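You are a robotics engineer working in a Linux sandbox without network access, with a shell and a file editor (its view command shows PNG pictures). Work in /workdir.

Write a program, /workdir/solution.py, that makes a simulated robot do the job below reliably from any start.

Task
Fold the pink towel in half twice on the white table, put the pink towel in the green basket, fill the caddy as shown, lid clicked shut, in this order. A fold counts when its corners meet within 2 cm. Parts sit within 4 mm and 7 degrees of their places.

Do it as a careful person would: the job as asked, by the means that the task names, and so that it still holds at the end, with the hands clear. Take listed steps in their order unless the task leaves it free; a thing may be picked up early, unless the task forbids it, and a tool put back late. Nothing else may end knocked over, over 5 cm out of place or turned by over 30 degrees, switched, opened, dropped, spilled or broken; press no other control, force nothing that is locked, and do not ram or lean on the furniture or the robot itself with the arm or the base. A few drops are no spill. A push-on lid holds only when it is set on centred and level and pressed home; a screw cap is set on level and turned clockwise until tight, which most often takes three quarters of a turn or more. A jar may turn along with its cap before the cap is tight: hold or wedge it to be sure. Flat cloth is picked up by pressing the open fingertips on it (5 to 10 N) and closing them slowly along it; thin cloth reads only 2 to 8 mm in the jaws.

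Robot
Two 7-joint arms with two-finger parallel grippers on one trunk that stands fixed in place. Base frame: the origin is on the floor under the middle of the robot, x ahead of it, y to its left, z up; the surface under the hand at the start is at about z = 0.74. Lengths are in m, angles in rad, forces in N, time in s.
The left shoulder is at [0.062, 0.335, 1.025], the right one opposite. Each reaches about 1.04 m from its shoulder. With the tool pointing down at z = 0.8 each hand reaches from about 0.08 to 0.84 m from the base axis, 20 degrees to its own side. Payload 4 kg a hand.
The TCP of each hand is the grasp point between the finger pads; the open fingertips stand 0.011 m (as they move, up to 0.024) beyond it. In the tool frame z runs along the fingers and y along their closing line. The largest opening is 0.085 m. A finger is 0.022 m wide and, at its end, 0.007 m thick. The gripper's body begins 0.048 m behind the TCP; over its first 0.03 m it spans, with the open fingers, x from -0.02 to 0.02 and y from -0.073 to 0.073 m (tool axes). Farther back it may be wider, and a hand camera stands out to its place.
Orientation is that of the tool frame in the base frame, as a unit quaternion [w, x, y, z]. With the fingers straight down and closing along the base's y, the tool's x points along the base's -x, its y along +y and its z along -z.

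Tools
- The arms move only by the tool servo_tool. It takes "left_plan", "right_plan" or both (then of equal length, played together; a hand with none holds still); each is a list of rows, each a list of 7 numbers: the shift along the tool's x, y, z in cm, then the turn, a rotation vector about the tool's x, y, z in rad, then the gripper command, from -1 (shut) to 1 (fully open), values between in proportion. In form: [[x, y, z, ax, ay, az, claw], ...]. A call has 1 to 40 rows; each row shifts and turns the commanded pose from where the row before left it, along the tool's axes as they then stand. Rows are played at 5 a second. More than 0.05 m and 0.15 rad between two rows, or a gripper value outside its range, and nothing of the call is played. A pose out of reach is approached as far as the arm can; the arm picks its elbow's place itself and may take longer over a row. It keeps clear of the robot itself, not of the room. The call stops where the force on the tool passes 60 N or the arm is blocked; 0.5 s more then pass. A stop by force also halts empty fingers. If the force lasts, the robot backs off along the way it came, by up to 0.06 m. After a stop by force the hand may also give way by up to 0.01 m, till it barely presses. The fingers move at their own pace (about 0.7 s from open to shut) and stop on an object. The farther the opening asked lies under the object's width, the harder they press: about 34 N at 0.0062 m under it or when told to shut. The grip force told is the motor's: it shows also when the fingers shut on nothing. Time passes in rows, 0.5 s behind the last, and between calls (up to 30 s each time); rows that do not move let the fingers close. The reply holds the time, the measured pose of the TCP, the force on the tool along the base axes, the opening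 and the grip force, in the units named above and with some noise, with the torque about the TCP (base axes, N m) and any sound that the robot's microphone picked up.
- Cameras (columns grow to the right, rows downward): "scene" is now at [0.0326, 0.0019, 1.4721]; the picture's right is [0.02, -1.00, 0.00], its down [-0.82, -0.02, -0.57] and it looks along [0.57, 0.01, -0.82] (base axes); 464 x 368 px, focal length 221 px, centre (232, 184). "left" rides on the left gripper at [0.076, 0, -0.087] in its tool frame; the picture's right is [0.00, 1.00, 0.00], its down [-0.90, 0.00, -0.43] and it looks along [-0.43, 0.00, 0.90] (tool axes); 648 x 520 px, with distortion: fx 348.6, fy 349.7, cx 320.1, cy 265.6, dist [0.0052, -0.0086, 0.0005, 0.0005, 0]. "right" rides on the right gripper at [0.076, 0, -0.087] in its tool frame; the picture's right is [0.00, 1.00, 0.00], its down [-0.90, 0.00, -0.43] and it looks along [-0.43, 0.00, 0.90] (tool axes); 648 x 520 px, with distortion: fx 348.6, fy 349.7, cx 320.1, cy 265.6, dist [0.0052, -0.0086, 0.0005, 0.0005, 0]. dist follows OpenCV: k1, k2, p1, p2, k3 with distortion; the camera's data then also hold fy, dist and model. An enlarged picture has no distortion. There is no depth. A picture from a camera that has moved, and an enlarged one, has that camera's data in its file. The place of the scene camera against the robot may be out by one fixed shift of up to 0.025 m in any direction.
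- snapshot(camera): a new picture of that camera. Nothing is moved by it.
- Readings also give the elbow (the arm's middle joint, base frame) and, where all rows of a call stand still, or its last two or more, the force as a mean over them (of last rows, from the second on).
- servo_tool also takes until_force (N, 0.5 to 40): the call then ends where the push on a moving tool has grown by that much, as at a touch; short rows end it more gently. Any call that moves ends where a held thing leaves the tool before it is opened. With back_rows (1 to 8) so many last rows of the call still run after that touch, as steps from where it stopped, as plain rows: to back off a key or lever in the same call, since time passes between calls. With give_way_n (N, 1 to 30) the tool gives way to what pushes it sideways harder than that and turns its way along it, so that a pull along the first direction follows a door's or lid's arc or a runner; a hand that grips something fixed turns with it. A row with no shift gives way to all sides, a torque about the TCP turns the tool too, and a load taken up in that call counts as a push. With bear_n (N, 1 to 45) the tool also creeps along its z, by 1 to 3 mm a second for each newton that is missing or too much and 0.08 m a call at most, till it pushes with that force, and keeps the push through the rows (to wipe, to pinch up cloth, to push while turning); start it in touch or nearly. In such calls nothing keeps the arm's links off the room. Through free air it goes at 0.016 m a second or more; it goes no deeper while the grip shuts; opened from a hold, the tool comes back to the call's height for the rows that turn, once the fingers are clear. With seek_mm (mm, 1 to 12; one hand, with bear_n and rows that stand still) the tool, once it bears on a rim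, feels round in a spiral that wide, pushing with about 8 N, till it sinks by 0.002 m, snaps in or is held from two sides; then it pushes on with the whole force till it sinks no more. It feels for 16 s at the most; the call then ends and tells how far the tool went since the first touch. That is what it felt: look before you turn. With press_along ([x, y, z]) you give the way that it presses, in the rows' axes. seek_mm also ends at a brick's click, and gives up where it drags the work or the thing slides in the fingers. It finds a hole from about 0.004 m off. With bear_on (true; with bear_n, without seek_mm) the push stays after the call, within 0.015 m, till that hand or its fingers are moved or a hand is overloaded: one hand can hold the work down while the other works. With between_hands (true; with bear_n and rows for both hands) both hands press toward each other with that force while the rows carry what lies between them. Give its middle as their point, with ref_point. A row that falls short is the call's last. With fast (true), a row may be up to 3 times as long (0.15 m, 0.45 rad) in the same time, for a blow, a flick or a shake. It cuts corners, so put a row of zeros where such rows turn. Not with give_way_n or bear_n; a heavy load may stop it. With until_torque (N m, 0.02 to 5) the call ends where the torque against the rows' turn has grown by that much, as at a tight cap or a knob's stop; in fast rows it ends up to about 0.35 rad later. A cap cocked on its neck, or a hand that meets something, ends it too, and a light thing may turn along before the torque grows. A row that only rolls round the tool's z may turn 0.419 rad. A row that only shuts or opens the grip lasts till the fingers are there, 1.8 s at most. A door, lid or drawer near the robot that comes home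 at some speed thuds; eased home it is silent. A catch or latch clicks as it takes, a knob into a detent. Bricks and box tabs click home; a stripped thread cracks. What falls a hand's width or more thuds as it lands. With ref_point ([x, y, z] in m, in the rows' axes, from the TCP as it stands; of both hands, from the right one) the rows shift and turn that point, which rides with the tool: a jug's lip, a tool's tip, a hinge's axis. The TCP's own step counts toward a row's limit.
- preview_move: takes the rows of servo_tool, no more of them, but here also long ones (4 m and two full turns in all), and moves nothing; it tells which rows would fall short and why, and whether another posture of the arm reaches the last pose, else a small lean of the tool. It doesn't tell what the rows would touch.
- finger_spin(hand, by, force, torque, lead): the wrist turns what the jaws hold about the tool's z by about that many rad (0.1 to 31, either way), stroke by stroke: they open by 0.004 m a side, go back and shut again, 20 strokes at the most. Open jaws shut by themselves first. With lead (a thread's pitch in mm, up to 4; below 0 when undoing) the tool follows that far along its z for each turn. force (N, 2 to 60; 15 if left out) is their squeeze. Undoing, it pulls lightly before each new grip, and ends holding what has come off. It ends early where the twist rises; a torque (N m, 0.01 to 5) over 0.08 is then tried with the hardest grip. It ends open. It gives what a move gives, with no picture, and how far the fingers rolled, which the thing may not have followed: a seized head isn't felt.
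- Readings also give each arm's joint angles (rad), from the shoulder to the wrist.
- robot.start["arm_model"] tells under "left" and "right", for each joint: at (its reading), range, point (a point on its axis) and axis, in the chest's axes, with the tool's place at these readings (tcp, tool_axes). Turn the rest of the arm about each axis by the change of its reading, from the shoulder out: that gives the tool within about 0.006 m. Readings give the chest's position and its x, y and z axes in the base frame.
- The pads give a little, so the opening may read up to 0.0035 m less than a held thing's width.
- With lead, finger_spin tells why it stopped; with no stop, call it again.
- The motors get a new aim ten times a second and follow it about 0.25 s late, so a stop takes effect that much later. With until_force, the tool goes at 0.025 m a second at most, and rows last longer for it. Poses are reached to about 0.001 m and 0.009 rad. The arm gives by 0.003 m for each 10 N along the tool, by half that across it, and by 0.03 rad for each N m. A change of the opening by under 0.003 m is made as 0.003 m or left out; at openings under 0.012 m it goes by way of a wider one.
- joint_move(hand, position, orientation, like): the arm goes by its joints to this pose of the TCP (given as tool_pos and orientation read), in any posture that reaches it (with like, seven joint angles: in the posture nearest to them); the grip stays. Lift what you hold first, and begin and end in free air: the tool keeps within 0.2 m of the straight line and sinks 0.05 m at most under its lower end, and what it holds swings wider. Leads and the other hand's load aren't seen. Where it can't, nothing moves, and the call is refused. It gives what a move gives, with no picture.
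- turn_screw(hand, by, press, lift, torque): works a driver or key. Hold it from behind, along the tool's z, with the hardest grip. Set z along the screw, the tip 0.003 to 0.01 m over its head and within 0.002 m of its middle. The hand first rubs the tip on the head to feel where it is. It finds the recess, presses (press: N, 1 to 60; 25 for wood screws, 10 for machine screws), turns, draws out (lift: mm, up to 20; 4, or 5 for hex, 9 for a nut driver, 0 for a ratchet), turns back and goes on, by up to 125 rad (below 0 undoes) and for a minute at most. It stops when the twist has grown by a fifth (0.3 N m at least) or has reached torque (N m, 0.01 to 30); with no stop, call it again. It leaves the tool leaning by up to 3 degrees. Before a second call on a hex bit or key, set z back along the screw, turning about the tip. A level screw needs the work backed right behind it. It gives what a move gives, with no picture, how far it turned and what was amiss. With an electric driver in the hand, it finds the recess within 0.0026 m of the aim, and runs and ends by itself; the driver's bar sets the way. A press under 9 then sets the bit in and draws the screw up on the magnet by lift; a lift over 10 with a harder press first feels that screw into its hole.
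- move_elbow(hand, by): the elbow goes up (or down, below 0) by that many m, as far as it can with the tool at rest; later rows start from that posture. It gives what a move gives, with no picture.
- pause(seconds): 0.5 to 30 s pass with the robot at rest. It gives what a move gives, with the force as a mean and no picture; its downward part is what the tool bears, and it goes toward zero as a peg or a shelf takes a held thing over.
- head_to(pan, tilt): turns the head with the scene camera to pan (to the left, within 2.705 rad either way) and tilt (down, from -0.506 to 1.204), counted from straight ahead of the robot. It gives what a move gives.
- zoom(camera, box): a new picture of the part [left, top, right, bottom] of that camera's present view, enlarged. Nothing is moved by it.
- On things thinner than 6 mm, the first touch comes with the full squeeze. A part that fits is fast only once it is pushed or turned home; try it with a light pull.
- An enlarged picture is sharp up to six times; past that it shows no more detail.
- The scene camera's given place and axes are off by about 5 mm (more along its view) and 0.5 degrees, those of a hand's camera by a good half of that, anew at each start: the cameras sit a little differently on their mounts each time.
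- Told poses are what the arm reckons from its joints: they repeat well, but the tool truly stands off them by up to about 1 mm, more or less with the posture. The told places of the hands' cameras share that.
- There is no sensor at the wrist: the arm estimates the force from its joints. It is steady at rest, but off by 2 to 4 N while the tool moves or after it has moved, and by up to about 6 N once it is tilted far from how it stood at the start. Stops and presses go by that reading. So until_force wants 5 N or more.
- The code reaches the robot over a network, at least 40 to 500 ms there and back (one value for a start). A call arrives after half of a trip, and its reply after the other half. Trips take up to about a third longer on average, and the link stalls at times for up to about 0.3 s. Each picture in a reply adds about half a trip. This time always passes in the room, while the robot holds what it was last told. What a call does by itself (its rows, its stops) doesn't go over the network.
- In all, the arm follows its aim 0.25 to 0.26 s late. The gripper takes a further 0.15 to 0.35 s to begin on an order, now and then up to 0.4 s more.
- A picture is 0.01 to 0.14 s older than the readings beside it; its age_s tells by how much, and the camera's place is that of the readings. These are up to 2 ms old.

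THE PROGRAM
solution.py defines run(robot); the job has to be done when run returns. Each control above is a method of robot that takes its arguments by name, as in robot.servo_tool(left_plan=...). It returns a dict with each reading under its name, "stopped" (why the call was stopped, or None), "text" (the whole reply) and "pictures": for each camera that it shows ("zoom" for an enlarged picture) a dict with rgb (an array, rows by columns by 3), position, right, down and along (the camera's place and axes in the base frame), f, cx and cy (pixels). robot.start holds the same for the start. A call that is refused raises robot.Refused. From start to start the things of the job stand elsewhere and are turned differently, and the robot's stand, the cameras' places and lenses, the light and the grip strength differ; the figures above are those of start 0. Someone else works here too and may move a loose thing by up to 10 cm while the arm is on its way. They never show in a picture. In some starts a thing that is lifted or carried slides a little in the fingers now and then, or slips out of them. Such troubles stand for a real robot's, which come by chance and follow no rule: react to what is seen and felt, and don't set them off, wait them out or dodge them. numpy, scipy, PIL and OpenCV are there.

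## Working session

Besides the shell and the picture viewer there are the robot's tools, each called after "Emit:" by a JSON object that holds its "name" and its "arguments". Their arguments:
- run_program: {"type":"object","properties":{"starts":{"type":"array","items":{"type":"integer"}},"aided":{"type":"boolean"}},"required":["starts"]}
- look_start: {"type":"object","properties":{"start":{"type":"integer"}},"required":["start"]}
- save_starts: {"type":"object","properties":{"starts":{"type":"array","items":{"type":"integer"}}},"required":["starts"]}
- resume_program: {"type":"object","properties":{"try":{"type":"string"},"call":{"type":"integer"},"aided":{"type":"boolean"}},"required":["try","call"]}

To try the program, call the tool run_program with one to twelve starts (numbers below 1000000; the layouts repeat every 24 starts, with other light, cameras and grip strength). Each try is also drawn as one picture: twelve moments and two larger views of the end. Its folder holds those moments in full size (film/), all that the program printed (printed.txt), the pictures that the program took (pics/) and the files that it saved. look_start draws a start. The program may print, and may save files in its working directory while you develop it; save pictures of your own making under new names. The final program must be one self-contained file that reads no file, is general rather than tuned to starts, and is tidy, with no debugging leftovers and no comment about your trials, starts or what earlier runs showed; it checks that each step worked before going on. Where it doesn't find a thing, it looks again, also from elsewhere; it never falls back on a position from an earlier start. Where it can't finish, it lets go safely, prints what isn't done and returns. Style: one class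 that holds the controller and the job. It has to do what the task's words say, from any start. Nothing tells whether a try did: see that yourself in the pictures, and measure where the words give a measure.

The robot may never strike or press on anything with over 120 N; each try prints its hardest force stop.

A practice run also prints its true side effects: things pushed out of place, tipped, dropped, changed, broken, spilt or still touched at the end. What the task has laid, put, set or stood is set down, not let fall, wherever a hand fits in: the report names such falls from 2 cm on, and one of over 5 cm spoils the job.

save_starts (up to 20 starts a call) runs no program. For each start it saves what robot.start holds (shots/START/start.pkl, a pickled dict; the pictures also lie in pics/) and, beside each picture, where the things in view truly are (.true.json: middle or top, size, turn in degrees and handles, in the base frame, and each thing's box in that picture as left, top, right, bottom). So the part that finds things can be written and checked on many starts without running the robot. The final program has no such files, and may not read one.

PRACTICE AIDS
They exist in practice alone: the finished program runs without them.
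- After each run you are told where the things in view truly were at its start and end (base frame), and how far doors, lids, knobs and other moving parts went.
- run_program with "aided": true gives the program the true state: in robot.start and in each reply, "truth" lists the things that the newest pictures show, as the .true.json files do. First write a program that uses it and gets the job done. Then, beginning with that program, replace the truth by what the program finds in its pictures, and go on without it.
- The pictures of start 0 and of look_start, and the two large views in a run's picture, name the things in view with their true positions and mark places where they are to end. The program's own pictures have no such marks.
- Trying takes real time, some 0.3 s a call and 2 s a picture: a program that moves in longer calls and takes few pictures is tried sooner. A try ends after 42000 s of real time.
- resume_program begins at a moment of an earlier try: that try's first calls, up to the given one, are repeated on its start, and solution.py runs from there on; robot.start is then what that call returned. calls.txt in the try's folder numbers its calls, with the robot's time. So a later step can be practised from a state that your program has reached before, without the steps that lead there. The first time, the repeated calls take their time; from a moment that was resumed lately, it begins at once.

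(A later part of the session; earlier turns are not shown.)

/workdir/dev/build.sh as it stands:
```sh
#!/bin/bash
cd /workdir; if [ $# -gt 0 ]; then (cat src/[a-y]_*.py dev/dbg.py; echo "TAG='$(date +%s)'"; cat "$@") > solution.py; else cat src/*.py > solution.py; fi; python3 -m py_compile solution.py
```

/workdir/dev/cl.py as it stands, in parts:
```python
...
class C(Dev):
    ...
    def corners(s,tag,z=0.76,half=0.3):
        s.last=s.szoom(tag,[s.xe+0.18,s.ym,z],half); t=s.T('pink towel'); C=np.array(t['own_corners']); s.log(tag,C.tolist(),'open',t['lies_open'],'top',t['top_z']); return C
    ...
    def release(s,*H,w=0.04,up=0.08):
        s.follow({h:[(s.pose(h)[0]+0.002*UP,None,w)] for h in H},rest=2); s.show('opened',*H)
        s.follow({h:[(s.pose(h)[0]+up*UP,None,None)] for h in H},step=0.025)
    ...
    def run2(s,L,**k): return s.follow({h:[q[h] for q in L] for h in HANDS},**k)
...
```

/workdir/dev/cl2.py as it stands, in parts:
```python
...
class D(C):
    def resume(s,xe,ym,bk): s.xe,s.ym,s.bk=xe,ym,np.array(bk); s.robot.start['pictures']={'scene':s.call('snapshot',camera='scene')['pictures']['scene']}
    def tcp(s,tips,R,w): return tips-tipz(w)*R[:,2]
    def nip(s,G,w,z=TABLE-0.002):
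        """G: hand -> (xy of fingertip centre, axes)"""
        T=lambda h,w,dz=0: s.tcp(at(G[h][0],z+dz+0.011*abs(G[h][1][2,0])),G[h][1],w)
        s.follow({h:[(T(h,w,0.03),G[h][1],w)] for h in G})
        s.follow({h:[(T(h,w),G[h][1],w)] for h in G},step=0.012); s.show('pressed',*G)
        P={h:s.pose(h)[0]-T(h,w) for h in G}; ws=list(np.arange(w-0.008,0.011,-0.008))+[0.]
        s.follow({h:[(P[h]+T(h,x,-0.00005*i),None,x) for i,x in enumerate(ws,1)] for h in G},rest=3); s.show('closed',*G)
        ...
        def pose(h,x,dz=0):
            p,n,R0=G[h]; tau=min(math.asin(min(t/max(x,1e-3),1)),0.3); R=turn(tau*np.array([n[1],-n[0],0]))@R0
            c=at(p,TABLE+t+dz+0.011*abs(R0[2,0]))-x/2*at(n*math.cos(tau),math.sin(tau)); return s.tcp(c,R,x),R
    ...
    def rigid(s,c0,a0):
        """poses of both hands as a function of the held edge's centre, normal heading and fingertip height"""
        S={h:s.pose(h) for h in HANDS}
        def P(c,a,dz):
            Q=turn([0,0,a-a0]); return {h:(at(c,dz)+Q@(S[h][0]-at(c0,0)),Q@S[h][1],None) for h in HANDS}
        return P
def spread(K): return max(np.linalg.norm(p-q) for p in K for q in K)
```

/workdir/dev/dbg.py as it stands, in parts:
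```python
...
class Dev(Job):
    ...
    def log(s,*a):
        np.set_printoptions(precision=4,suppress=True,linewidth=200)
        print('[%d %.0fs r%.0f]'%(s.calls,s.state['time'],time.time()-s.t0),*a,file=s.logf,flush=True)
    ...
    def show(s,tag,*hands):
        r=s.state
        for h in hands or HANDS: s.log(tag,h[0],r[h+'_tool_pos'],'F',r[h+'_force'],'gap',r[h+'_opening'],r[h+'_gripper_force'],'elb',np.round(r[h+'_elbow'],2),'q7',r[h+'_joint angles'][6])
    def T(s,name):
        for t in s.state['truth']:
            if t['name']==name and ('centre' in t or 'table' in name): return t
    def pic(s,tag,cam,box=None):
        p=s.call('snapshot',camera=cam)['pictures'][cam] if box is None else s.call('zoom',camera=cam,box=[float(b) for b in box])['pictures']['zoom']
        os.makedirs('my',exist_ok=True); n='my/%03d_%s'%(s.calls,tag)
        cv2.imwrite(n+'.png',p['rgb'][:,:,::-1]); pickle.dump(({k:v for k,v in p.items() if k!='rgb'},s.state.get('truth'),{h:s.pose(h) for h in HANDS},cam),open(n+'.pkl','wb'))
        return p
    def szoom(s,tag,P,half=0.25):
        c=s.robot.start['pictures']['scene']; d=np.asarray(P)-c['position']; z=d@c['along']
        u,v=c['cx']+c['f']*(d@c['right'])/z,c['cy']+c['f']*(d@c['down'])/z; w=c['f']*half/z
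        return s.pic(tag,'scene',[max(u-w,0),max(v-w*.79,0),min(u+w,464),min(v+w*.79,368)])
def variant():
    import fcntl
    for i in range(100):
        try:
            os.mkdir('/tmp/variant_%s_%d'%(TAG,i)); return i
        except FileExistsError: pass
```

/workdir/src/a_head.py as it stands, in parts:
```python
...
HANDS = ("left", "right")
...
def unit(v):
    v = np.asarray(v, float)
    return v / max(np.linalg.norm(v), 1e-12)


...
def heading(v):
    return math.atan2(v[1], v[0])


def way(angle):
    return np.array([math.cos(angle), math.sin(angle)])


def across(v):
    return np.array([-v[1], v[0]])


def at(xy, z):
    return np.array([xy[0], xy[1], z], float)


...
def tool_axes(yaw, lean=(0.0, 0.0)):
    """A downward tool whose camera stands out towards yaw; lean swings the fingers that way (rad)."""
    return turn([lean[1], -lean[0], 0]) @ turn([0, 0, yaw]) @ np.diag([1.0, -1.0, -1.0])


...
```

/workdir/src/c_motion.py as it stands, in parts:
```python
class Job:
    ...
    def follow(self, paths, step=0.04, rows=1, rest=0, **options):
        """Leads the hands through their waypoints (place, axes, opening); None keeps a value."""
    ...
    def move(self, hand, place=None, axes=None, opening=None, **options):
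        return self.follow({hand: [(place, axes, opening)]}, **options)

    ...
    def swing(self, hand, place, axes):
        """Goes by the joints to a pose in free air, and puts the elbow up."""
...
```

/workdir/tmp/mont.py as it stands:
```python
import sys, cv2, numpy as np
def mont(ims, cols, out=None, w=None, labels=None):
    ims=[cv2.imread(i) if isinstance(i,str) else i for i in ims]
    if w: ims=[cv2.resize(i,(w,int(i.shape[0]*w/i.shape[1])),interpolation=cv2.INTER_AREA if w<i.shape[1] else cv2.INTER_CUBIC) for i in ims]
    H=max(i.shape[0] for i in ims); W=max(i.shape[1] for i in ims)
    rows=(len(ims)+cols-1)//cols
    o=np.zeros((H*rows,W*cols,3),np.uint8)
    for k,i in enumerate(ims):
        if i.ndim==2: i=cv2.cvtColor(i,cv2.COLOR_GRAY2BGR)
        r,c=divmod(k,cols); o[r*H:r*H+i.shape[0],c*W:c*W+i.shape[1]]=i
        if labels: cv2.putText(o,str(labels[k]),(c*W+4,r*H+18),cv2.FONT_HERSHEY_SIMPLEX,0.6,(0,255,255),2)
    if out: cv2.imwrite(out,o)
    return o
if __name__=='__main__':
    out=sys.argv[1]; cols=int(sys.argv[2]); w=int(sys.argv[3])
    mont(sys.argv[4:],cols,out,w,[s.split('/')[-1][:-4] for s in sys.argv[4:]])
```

View /workdir/tmp/a.png

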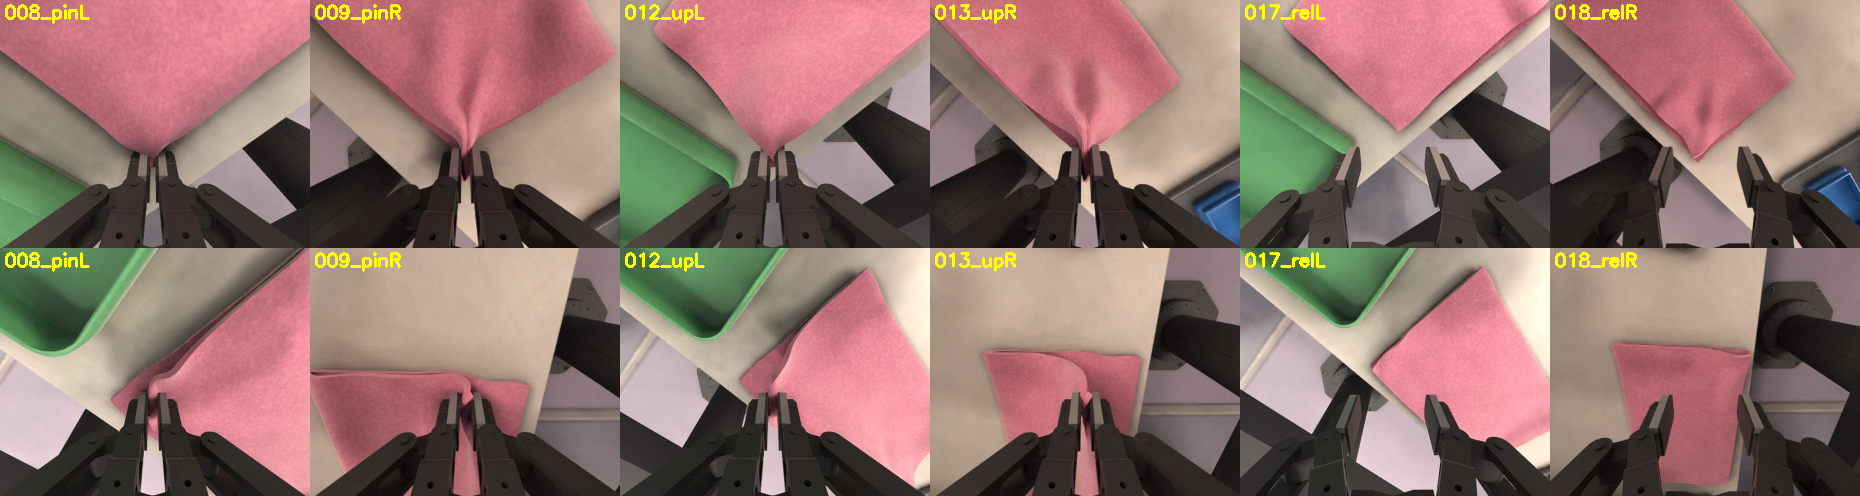

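```bash
cd /workdir
cat > dev/e9.py <<'EOF'
def run(robot):
    s=D(robot); V=variant(); s.log('variant',V); s.resume(0.38,0.02,[0.515,0.326,0.76]); xe,ym=s.xe,s.ym
    K=s.corners('fold1')[:,:2]; order=np.argsort(K[:,1]); Rr=K[order[:2]].mean(0); L=K[order[2:]].mean(0); n=unit(L-Rr); f=-across(n)
    Rr=Rr-0.006*f-0.004*n
    Cn={'left':Rr,'right':Rr+0.165*f}; B={'left':unit(n+f),'right':unit(n-f)}
    G={h:(Cn[h]+0.027*B[h],tool_axes(heading(B[h]),0.3*B[h])) for h in HANDS}
    for h in ('right','left'): s.swing(h,at(G[h][0]-0.035*B[h],0.9),G[h][1])
    s.nip(G,0.068)
    s.pic('pinL','left'); s.pic('pinR','right')
    c0=Rr+0.0825*f; a0=heading(n); P=s.rigid(c0,a0); X=lambda x,dz:P([xe+x,ym],0,dz)
    s.run2([P(c0+0.02*n,a0,0.06),P(c0+0.09*n,a0*0.7,0.18),X(0.07,0.28)],step=0.035); s.show('hang'); s.corners('hang',0.85)
    s.run2([X(0.02,0.27),X(0.035,0.24),X(0.24,0.08)],step=0.03); K=s.corners('laid')
    free=K[np.argsort(K[:,0])[:2],:2].mean(0); c=free+[-0.003,-0.0825]; s.log('free',free,c)
    X=lambda x,dz:P(c+[x,0],0,dz)
    s.run2([X(0.13,0.095),X(0.06,0.075),X(0.02,0.045),X(0.008,0.02)],step=0.025); s.show('folded'); s.corners('held'); s.pic('foldL','left')
    s.release('left','right',w=0.05); s.pic('relL','left'); s.pic('relR','right')
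    s.follow({'right':[(s.pose('right')[0]+[0,-0.05,0.1],None,None)]}); s.swing('right',np.array([0.36,-0.3,1.05]),tool_axes(0))
    K=s.corners('fold2',half=0.2); s.log('ERR2',spread(K),spread(K[:,:2]))
    h='left'; b0=unit([1,-1]); p=K[:,:2].mean(0)+0.028*b0; R=tool_axes(heading(b0),0.3*b0)
    s.nip({h:(p,R)},0.082); s.pic('pin3',h)
    b1=way(0.8); R1=tool_axes(0.8,0.3*b1); b=s.bk[:2]; T=lambda xy,z,R:(s.tcp(at(xy,z),R,0),R,None)
    s.follow({h:[T(p+0.02*b0,0.80,R),T(p+0.07*b0,0.97,R),T(b+[0,-0.12],0.98,tool_axes(0.3,0.3*way(0.3)))]},step=0.035); s.show('mid',h); s.corners('carry',0.8,0.45)
    s.follow({h:[T(b+0.11*b1,0.96,R1)]},step=0.035); s.show('top',h)
    s.follow({h:[T(b+0.10*b1,0.93,R1),T(b-0.045*b1,0.80,R1),T(b-0.07*b1,0.755,R1)]},step=0.025); s.show('inb',h)
    s.release(h,w=0.05); s.pic('rel3',h); s.move(h,at(b-[0.1,0.2],1.02)); s.pic('end',h); s.szoom('basket',s.bk,0.2); K=np.array(s.T('pink towel')['own_corners']); s.log('ERR3',K.tolist(),spread(K),spread(K[:,:2]))
EOF
dev/build.sh dev/cl.py dev/cl2.py dev/e9.py
```

```text
(no output)
```

Emit:
{"name": "resume_program", "arguments": {"try": "009_start9", "call": 65, "aided": true}}

```text
start 9: the program ran to its end; ended at 218 s after 37 calls; force stops 0; side effects: none; picture: runs/014_start9/film.png
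truly, at the start (base frame, m): pink towel middle [0.523, -0.013, 0.76], its own corners [[0.555, -0.006, 0.743], [0.455, 0.068, 0.746], [0.465, -0.153, 0.743], [0.629, -0.038, 0.806]], 37% lying open; white table top [0.78, -0.31, 0.74], turned -90.0 degrees; green basket top [0.505, 0.333, 0.744], turned -86.0 degrees; wash caddy middle [0.641, -0.076, 0.758], turned -145.0 degrees; blue soap dish middle [0.481, -0.28, 0.754], turned -103.0 degrees; yellow soap middle [0.456, -0.39, 0.757], turned -103.0 degrees; red tooth mug middle [0.676, -0.297, 0.788], turned -130.0 degrees; toothpaste tube middle [0.674, -0.391, 0.806], turned -39.0 degrees; wooden comb middle [0.6, -0.425, 0.819], turned -103.0 degrees; orange toothbrush middle [0.649, -0.452, 0.833], turned -103.0 degrees; soap dish lid middle [0.578, -0.294, 0.755], turned 168.0 degrees; grey toiletries tray middle [0.561, -0.355, 0.762], turned -103.0 degrees; green basket middle [0.505, 0.333, 0.76], turned -86.0 degrees
truly, at the end (base frame, m): pink towel middle [0.506, 0.324, 0.762], its own corners [[0.428, 0.268, 0.773], [0.46, 0.266, 0.75], [0.442, 0.232, 0.747], [0.429, 0.257, 0.766]], 25% lying open; green basket top [0.515, 0.326, 0.744], turned -85.0 degrees; wash caddy middle [0.449, -0.684, 0.758], turned -145.0 degrees; blue soap dish middle [0.481, -0.28, 0.754], turned -103.0 degrees; yellow soap middle [0.456, -0.39, 0.757], turned -103.0 degrees; red tooth mug middle [0.676, -0.297, 0.788], turned -130.0 degrees; toothpaste tube middle [0.674, -0.391, 0.806], turned -39.0 degrees; wooden comb middle [0.6, -0.425, 0.819], turned -103.0 degrees; orange toothbrush middle [0.649, -0.452, 0.833], turned -103.0 degrees; soap dish lid middle [0.578, -0.294, 0.755], turned 168.0 degrees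; green basket middle [0.515, 0.326, 0.76], turned -85.0 degrees; grey toiletries tray middle [0.561, -0.355, 0.762], turned -103.0 degrees
```

```bash
cd /workdir; for d in runs/014*; do echo == $d; cut -c1-190 $d/log.txt; python3 tmp/mont.py tmp/a.png 5 380 $d/my/*.png; done
```

```text
== runs/014_start9
[0 148s r0] variant 0
[2 148s r2] fold1 [[0.415, -0.106, 0.76], [0.413, 0.134, 0.756], [0.407, 0.143, 0.743], [0.403, -0.112, 0.743]] open 0.53 top 0.76
[6 165s r32] pressed l [0.4182, -0.0972, 0.7589] F [-0.9, 0.9, 3.5] gap 0.0683 0.5 elb [0.21 0.02 1.27] q7 -1.915
[6 165s r32] pressed r [0.5516, -0.0993, 0.7594] F [0.4, -0.1, 6.2] gap 0.0689 0.8 elb [ 0.4  -0.26  1.26] q7 2.155
[7 174s r107] closed l [0.4206, -0.0983, 0.766] F [4.9, 0.0, 3.0] gap 0.0071 14.6 elb [0.21 0.02 1.27] q7 -1.908
[7 174s r107] closed r [0.5525, -0.1, 0.7664] F [-0.9, -1.1, 9.0] gap 0.0095 28.0 elb [ 0.4  -0.26  1.26] q7 2.15
[10 178s r155] hang l [0.4618, 0.0835, 1.0449] F [-0.1, -1.6, -1.6] gap 0.006 12.1 elb [0.15 0.31 1.44] q7 0.293
[10 178s r155] hang r [0.4642, -0.0468, 1.0431] F [0.6, 2.1, 1.0] gap 0.0088 25.5 elb [ 0.14 -0.26  1.43] q7 0.333
[11 178s r158] hang [[0.459, 0.089, 1.044], [0.491, 0.098, 0.82], [0.437, 0.081, 0.801], [0.452, 0.098, 1.03]] open 0.1 top 1.044
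[13 182s r192] laid [[0.631, 0.09, 0.845], [0.51, 0.092, 0.743], [0.461, 0.087, 0.744], [0.624, 0.099, 0.831]] open 0.37 top 0.847
[13 182s r192] free [0.4855 0.0895] [0.4825 0.007 ]
[14 185s r214] folded l [0.5057, 0.0715, 0.7854] F [1.7, -2.8, 0.1] gap 0.006 12.1 elb [0.31 0.24 1.35] q7 0.302
[14 185s r214] folded r [0.5042, -0.0601, 0.787] F [1.6, 3.0, 3.4] gap 0.0088 25.9 elb [ 0.3  -0.21  1.35] q7 0.661
[15 185s r217] held [[0.502, 0.077, 0.785], [0.522, 0.092, 0.743], [0.472, 0.09, 0.744], [0.495, 0.086, 0.771]] open 0.28 top 0.787
[17 187s r236] opened l [0.5057, 0.0728, 0.7864] F [-0.2, -0.3, -1.9] gap 0.0496 0.1 elb [0.31 0.24 1.35] q7 0.3
[17 187s r236] opened r [0.5046, -0.061, 0.7885] F [0.6, -0.8, 1.4] gap 0.0503 0.1 elb [ 0.3  -0.21  1.35] q7 0.658
[23 194s r256] fold2 [[0.505, 0.09, 0.772], [0.522, 0.092, 0.743], [0.472, 0.09, 0.744], [0.488, 0.09, 0.758]] open 0.28 top 0.777
[23 194s r256] ERR2 0.05004997502496884 0.05003998401278726
[25 198s r266] pressed l [0.5147, 0.0731, 0.7557] F [-1.9, 1.0, 4.6] gap 0.0825 2.0 elb [0.34 0.24 1.33] q7 0.321
[26 202s r294] closed l [0.512, 0.0741, 0.7671] F [-1.2, -0.9, 6.4] gap 0.0104 25.8 elb [0.33 0.24 1.34] q7 0.309
[28 206s r329] mid l [0.5088, 0.2055, 0.9995] F [-0.9, -0.8, -1.9] gap 0.0092 22.7 elb [0.16 0.28 1.43] q7 -0.757
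[29 206s r331] carry [[0.501, 0.206, 1.03], [0.504, 0.206, 0.973], [0.473, 0.195, 0.98], [0.488, 0.195, 1.006]] open 0.14 top 1.03
[30 208s r349] top l [0.5876, 0.3995, 0.9813] F [1.2, 0.2, -1.2] gap 0.0092 22.3 elb [0.24 0.29 1.4 ] q7 -0.745
[31 212s r373] inb l [0.4607, 0.2695, 0.7783] F [0.0, 1.1, -0.3] gap 0.0092 21.0 elb [0.27 0.18 1.36] q7 -1.21
[32 213s r382] opened l [0.4605, 0.2696, 0.7803] F [-1.7, 0.5, 0.6] gap 0.05 0.0 elb [0.27 0.18 1.36] q7 -1.206
[37 217s r397] ERR3 [[0.428, 0.268, 0.773], [0.46, 0.266, 0.75], [0.442, 0.232, 0.747], [0.429, 0.257, 0.766]] 0.046561786907291285 0.03862641583165594
```

View /workdir/tmp/a.png

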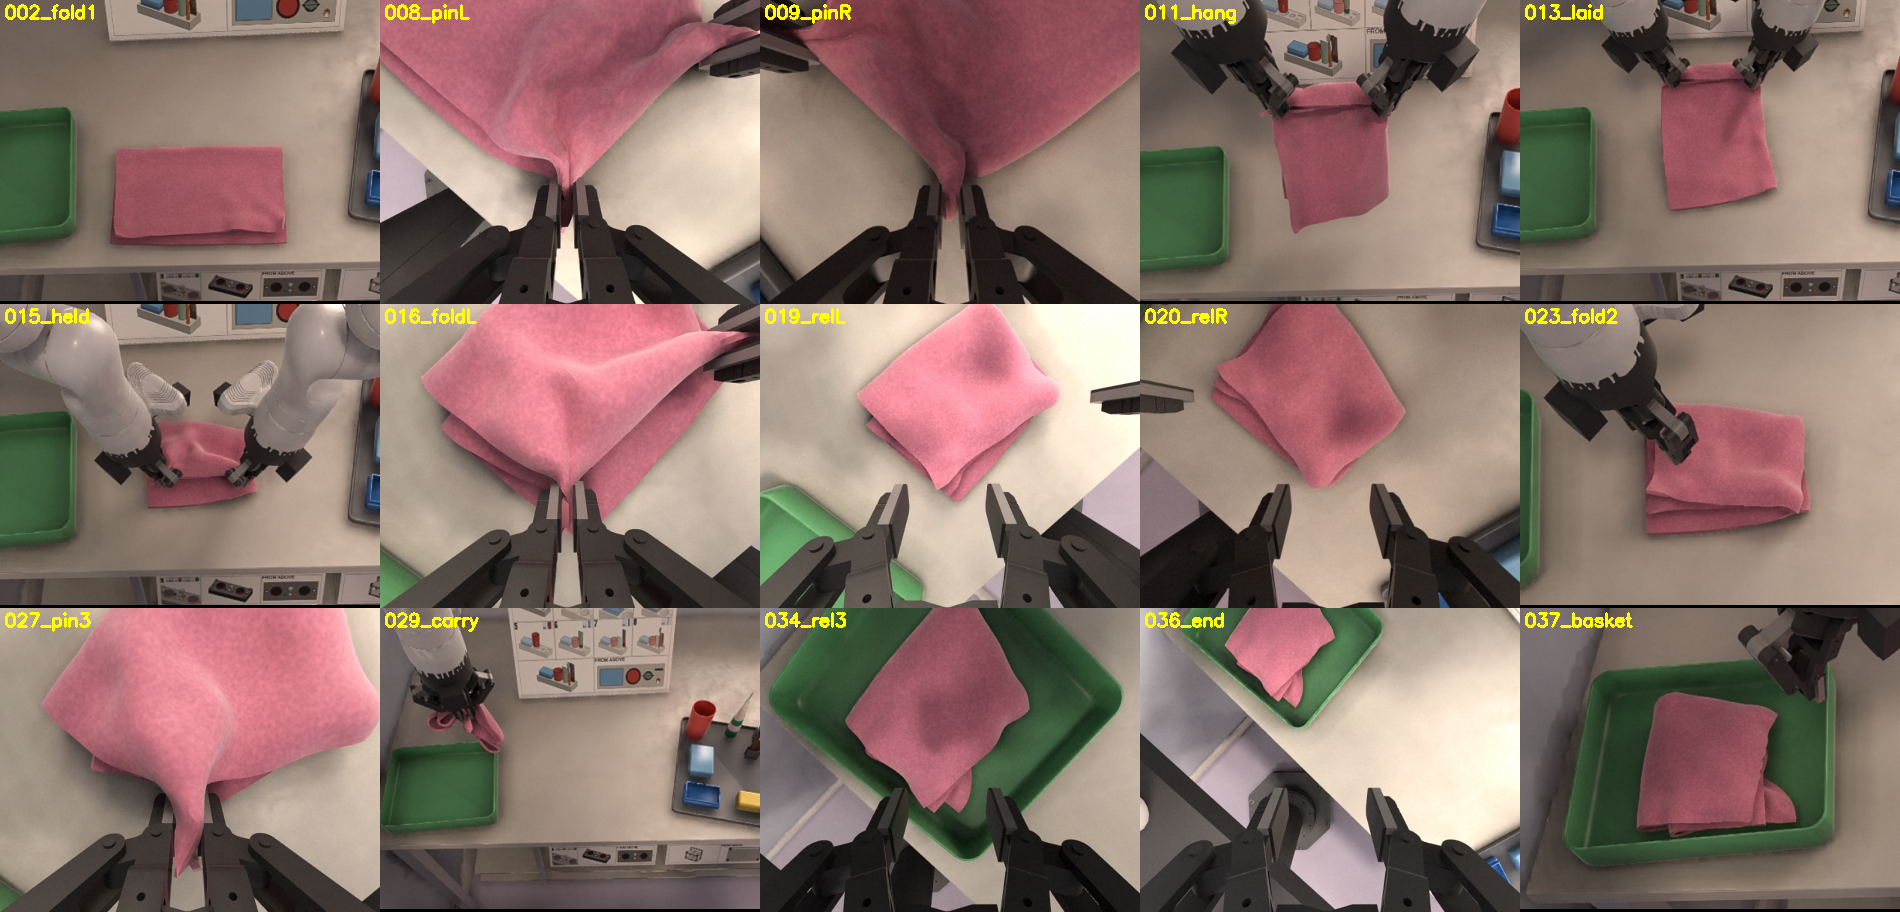

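```bash
cd /workdir; ls; ls src dev runs
```

```text
__pycache__
dev
pics
runs
shots
solution.py
src
start0
tmp
dev:
build.sh
cl.py
cl2.py
dbg.py
e1.py
e2.py
e3.py
e4.py
e5.py
e6.py
e7.py
e8.py
e9.py
lib.py
mk.sh

runs:
003_start1
004_start19
005_start0
005_start13
005_start19
005_start21
006_start21
007_start115
007_start139
007_start163
007_start187
007_start19
007_start43
007_start67
007_start91
008_start1
008_start11
008_start16
008_start20
008_start5
008_start9
009_start1
009_start115
009_start139
009_start163
009_start18
009_start187
009_start20
009_start211
009_start235
009_start259
009_start9
009_start91
010_start9
011_start9
012_start9
013_start9
014_start9

src:
a_head.py
c_motion.py
```

```bash
cd /workdir; cat src/a_head.py src/c_motion.py; cat dev/build.sh dev/dbg.py
```

```text
"""Folds the pink towel twice, puts it into the green basket and fills the wash caddy."""
import math

import cv2
import numpy as np
from scipy import ndimage, optimize
from scipy.spatial.transform import Rotation

HANDS = ("left", "right")
OTHER = {"left": "right", "right": "left"}
SIDE = {"left": 1.0, "right": -1.0}
UP = np.array([0.0, 0.0, 1.0])

# The robot.
FULL_OPENING = 0.085
WRIST_TO_TCP = 0.3095
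ARM_REACH = 0.715
CAMERA_PLACE = np.array([0.076, 0.0, -0.087])
CAMERA_LEAN = 0.445
TRAVEL_Z = 1.0


def unit(v):
    v = np.asarray(v, float)
    return v / max(np.linalg.norm(v), 1e-12)


def wrap(angle, period=2 * math.pi):
    return (angle + period / 2) % period - period / 2


def heading(v):
    return math.atan2(v[1], v[0])


def way(angle):
    return np.array([math.cos(angle), math.sin(angle)])


def across(v):
    return np.array([-v[1], v[0]])


def at(xy, z):
    return np.array([xy[0], xy[1], z], float)


def turn(vector):
    return Rotation.from_rotvec(vector).as_matrix()


def turn_vector(matrix):
    return Rotation.from_matrix(matrix).as_rotvec()


def tool_axes(yaw, lean=(0.0, 0.0)):
    """A downward tool whose camera stands out towards yaw; lean swings the fingers that way (rad)."""
    return turn([lean[1], -lean[0], 0]) @ turn([0, 0, yaw]) @ np.diag([1.0, -1.0, -1.0])


def yaw_and_lean(axes):
    lean = unit(axes[:2, 2]) * math.acos(np.clip(-axes[2, 2], -1, 1))
    return heading((turn([-lean[1], lean[0], 0]) @ axes)[:, 0]), lean


def claw(opening):
    return float(np.clip(2 * opening / FULL_OPENING - 1, -1, 1))


class Job:
    """The controller of both arms and the job that they do."""

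    def __init__(self, robot):
        self.robot = robot
        self.state = dict(robot.start)
        self.opening = {hand: FULL_OPENING for hand in HANDS}
        self.shoulder = {hand: np.array([0.06, 0.33 * SIDE[hand], self.state["chest position"][2]])
                         for hand in HANDS}

    # ------------------------------------------------------------------ motion

    def call(self, name, **arguments):
        reply = getattr(self.robot, name)(**arguments)
        self.state.update(reply)
        return reply

    def pose(self, hand):
        w, x, y, z = self.state[hand + "_orientation"]
        return np.array(self.state[hand + "_tool_pos"]), Rotation.from_quat([x, y, z, w]).as_matrix()

    def gap(self, hand):
        return self.state[hand + "_opening"]

    def wrist_roll(self, hand, place, axes):
        """How far the last joint is from the middle of its range in a pose, with the elbow up."""
        wrist = place - WRIST_TO_TCP * axes[:, 2] - self.shoulder[hand]
        return wrap(yaw_and_lean(axes)[0] - heading(wrist))

    def spare_reach(self, hand, place, axes):
        return ARM_REACH - np.linalg.norm(place - WRIST_TO_TCP * axes[:, 2] - self.shoulder[hand])

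    def lean_to_reach(self, hand, place, yaw, lean=(0.0, 0.0)):
        """The tool's axes, leant outward no more than the arm needs to get there."""
        outward = unit((place - self.shoulder[hand])[:2])
        for extra in np.arange(0, 1.0, 0.02):
            axes = tool_axes(yaw, np.add(lean, extra * outward))
            if self.spare_reach(hand, place, axes) > 0:
                break
        return axes

    def leg(self, hand, start, goal, roll):
        """Poses between two poses, as a function of 0..1, turning the way that the wrist allows."""
        (yaw0, lean0), (yaw1, lean1) = yaw_and_lean(start[1]), yaw_and_lean(goal[1])
        swing = wrap(yaw1 - yaw0)
        end_roll = roll + swing + wrap(self.wrist_roll(hand, *goal) - self.wrist_roll(hand, *start) - swing)
        if abs(end_roll) > math.pi and abs(swing) > 0.5:
            swing -= math.copysign(2 * math.pi, end_roll)
            end_roll = wrap(end_roll)

        def between(s):
            return (start[0] + s * (goal[0] - start[0]),
                    tool_axes(yaw0 + s * swing, lean0 + s * (lean1 - lean0)))

        return between, math.hypot(swing, np.linalg.norm(lean1 - lean0)), end_roll

    def follow(self, paths, step=0.04, rows=1, rest=0, **options):
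        """Leads the hands through their waypoints (place, axes, opening); None keeps a value."""
        plans = {hand: [] for hand in paths}
        now = {hand: (*self.pose(hand), self.opening[hand]) for hand in paths}
        roll = {hand: -SIDE[hand] * self.state[hand + "_joint angles"][6] for hand in paths}
        for waypoints in zip(*paths.values()):
            legs, count = {}, rows
            for hand, waypoint in zip(paths, waypoints):
                goal = [old if new is None else new for old, new in zip(now[hand], waypoint)]
                between, angle, roll[hand] = self.leg(hand, now[hand][:2], goal[:2], roll[hand])
                count = max(count, math.ceil(np.linalg.norm(goal[0] - now[hand][0]) / step),
                            math.ceil(angle / 0.14))
                legs[hand] = between, now[hand][2], goal[2]
                now[hand] = goal
            for hand, (between, first, last) in legs.items():
                for i in range(count):
                    (place, axes), (next_place, next_axes) = between(i / count), between((i + 1) / count)
                    plans[hand].append([*(100 * axes.T @ (next_place - place)), *turn_vector(axes.T @ next_axes),
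                                        claw(first + (last - first) * (i + 1) / count)])
        for plan in plans.values():
            plan += [[0.0] * 6 + plan[-1][6:]] * rest
        for first in range(0, len(next(iter(plans.values()))), 40):
            part = {hand: np.array(plan[first:first + 40]).tolist() for hand, plan in plans.items()}
            reply = self.call("servo_tool", **{hand + "_plan": plan for hand, plan in part.items()}, **options)
            for hand, plan in part.items():
                self.opening[hand] = (plan[-1][6] + 1) / 2 * FULL_OPENING
            if reply["stopped"]:
                break
        return reply["stopped"]

    def move(self, hand, place=None, axes=None, opening=None, **options):
        return self.follow({hand: [(place, axes, opening)]}, **options)

    def shift(self, hand, by, **options):
        return self.move(hand, self.pose(hand)[0] + by, **options)

    def posture(self, hand, place, axes):
        """Joint angles that reach a pose with the elbow up."""
        wrist = place - WRIST_TO_TCP * axes[:, 2] - self.shoulder[hand]
        upper, lower = 0.4208, 0.3143
        span = min(np.linalg.norm(wrist), upper + lower - 0.002)
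        bend = math.acos((span ** 2 - upper ** 2 - lower ** 2) / (2 * upper * lower))
        lift = math.acos(wrist[2] / np.linalg.norm(wrist)) - math.asin(lower * math.sin(bend) / span)
        dip = math.pi - lift - bend - float(yaw_and_lean(axes)[1] @ unit(wrist[:2]))
        return [-SIDE[hand] * heading(wrist), lift, 0.0, bend, 0.0, dip,
                -SIDE[hand] * self.wrist_roll(hand, place, axes)]

    def swing(self, hand, place, axes):
        """Goes by the joints to a pose in free air, and puts the elbow up."""
        x, y, z, w = Rotation.from_matrix(axes).as_quat()
        try:
            self.call("joint_move", hand=hand, position=[float(v) for v in place],
                      orientation=[float(v) for v in (w, x, y, z)],
                      like=[float(v) for v in self.posture(hand, place, axes)])
        except self.robot.Refused:
            self.move(hand, place, axes)
#!/bin/bash
cd /workdir; if [ $# -gt 0 ]; then (cat src/[a-y]_*.py dev/dbg.py; echo "TAG='$(date +%s)'"; cat "$@") > solution.py; else cat src/*.py > solution.py; fi; python3 -m py_compile solution.py

import os, time, pickle
class Dev(Job):
    def __init__(s,robot):
        s.t0=time.time(); s.calls=0; s.logf=open('log.txt','w'); super().__init__(robot)
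        for h in HANDS:
            if s.state[h+'_opening']<0.083: s.opening[h]=0. if s.state[h+'_gripper_force']>3 else s.state[h+'_opening']
    def log(s,*a):
        np.set_printoptions(precision=4,suppress=True,linewidth=200)
        print('[%d %.0fs r%.0f]'%(s.calls,s.state['time'],time.time()-s.t0),*a,file=s.logf,flush=True)
    def call(s,name,**k):
        s.calls+=1; q0={h:list(s.state[h+'_joint angles']) for h in HANDS}; r=super().call(name,**k)
        if name not in ('snapshot','zoom'):
            with open('moves.pkl','ab') as f: pickle.dump((s.calls,name,k,q0,{a:b for a,b in r.items() if a not in ('pictures','truth')}),f)
        extra=[l for l in r['text'].split('\n') if not l.startswith(('left_','right_','chest','head','time','taken','left joints allow','right joints allow','stops so far','hardest press')) and 'cx and cy' not in l]
        if extra: s.log('  >',name,[e[:170] for e in extra])
        return r
    def show(s,tag,*hands):
        r=s.state
        for h in hands or HANDS: s.log(tag,h[0],r[h+'_tool_pos'],'F',r[h+'_force'],'gap',r[h+'_opening'],r[h+'_gripper_force'],'elb',np.round(r[h+'_elbow'],2),'q7',r[h+'_joint angles'][6])
    def T(s,name):
        for t in s.state['truth']:
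            if t['name']==name and ('centre' in t or 'table' in name): return t
    def pic(s,tag,cam,box=None):
        p=s.call('snapshot',camera=cam)['pictures'][cam] if box is None else s.call('zoom',camera=cam,box=[float(b) for b in box])['pictures']['zoom']
        os.makedirs('my',exist_ok=True); n='my/%03d_%s'%(s.calls,tag)
        cv2.imwrite(n+'.png',p['rgb'][:,:,::-1]); pickle.dump(({k:v for k,v in p.items() if k!='rgb'},s.state.get('truth'),{h:s.pose(h) for h in HANDS},cam),open(n+'.pkl','wb'))
        return p
    def szoom(s,tag,P,half=0.25):
        c=s.robot.start['pictures']['scene']; d=np.asarray(P)-c['position']; z=d@c['along']
        u,v=c['cx']+c['f']*(d@c['right'])/z,c['cy']+c['f']*(d@c['down'])/z; w=c['f']*half/z
        return s.pic(tag,'scene',[max(u-w,0),max(v-w*.79,0),min(u+w,464),min(v+w*.79,368)])
def variant():
    import fcntl
    for i in range(100):
        try:
            os.mkdir('/tmp/variant_%s_%d'%(TAG,i)); return i
        except FileExistsError: pass
```

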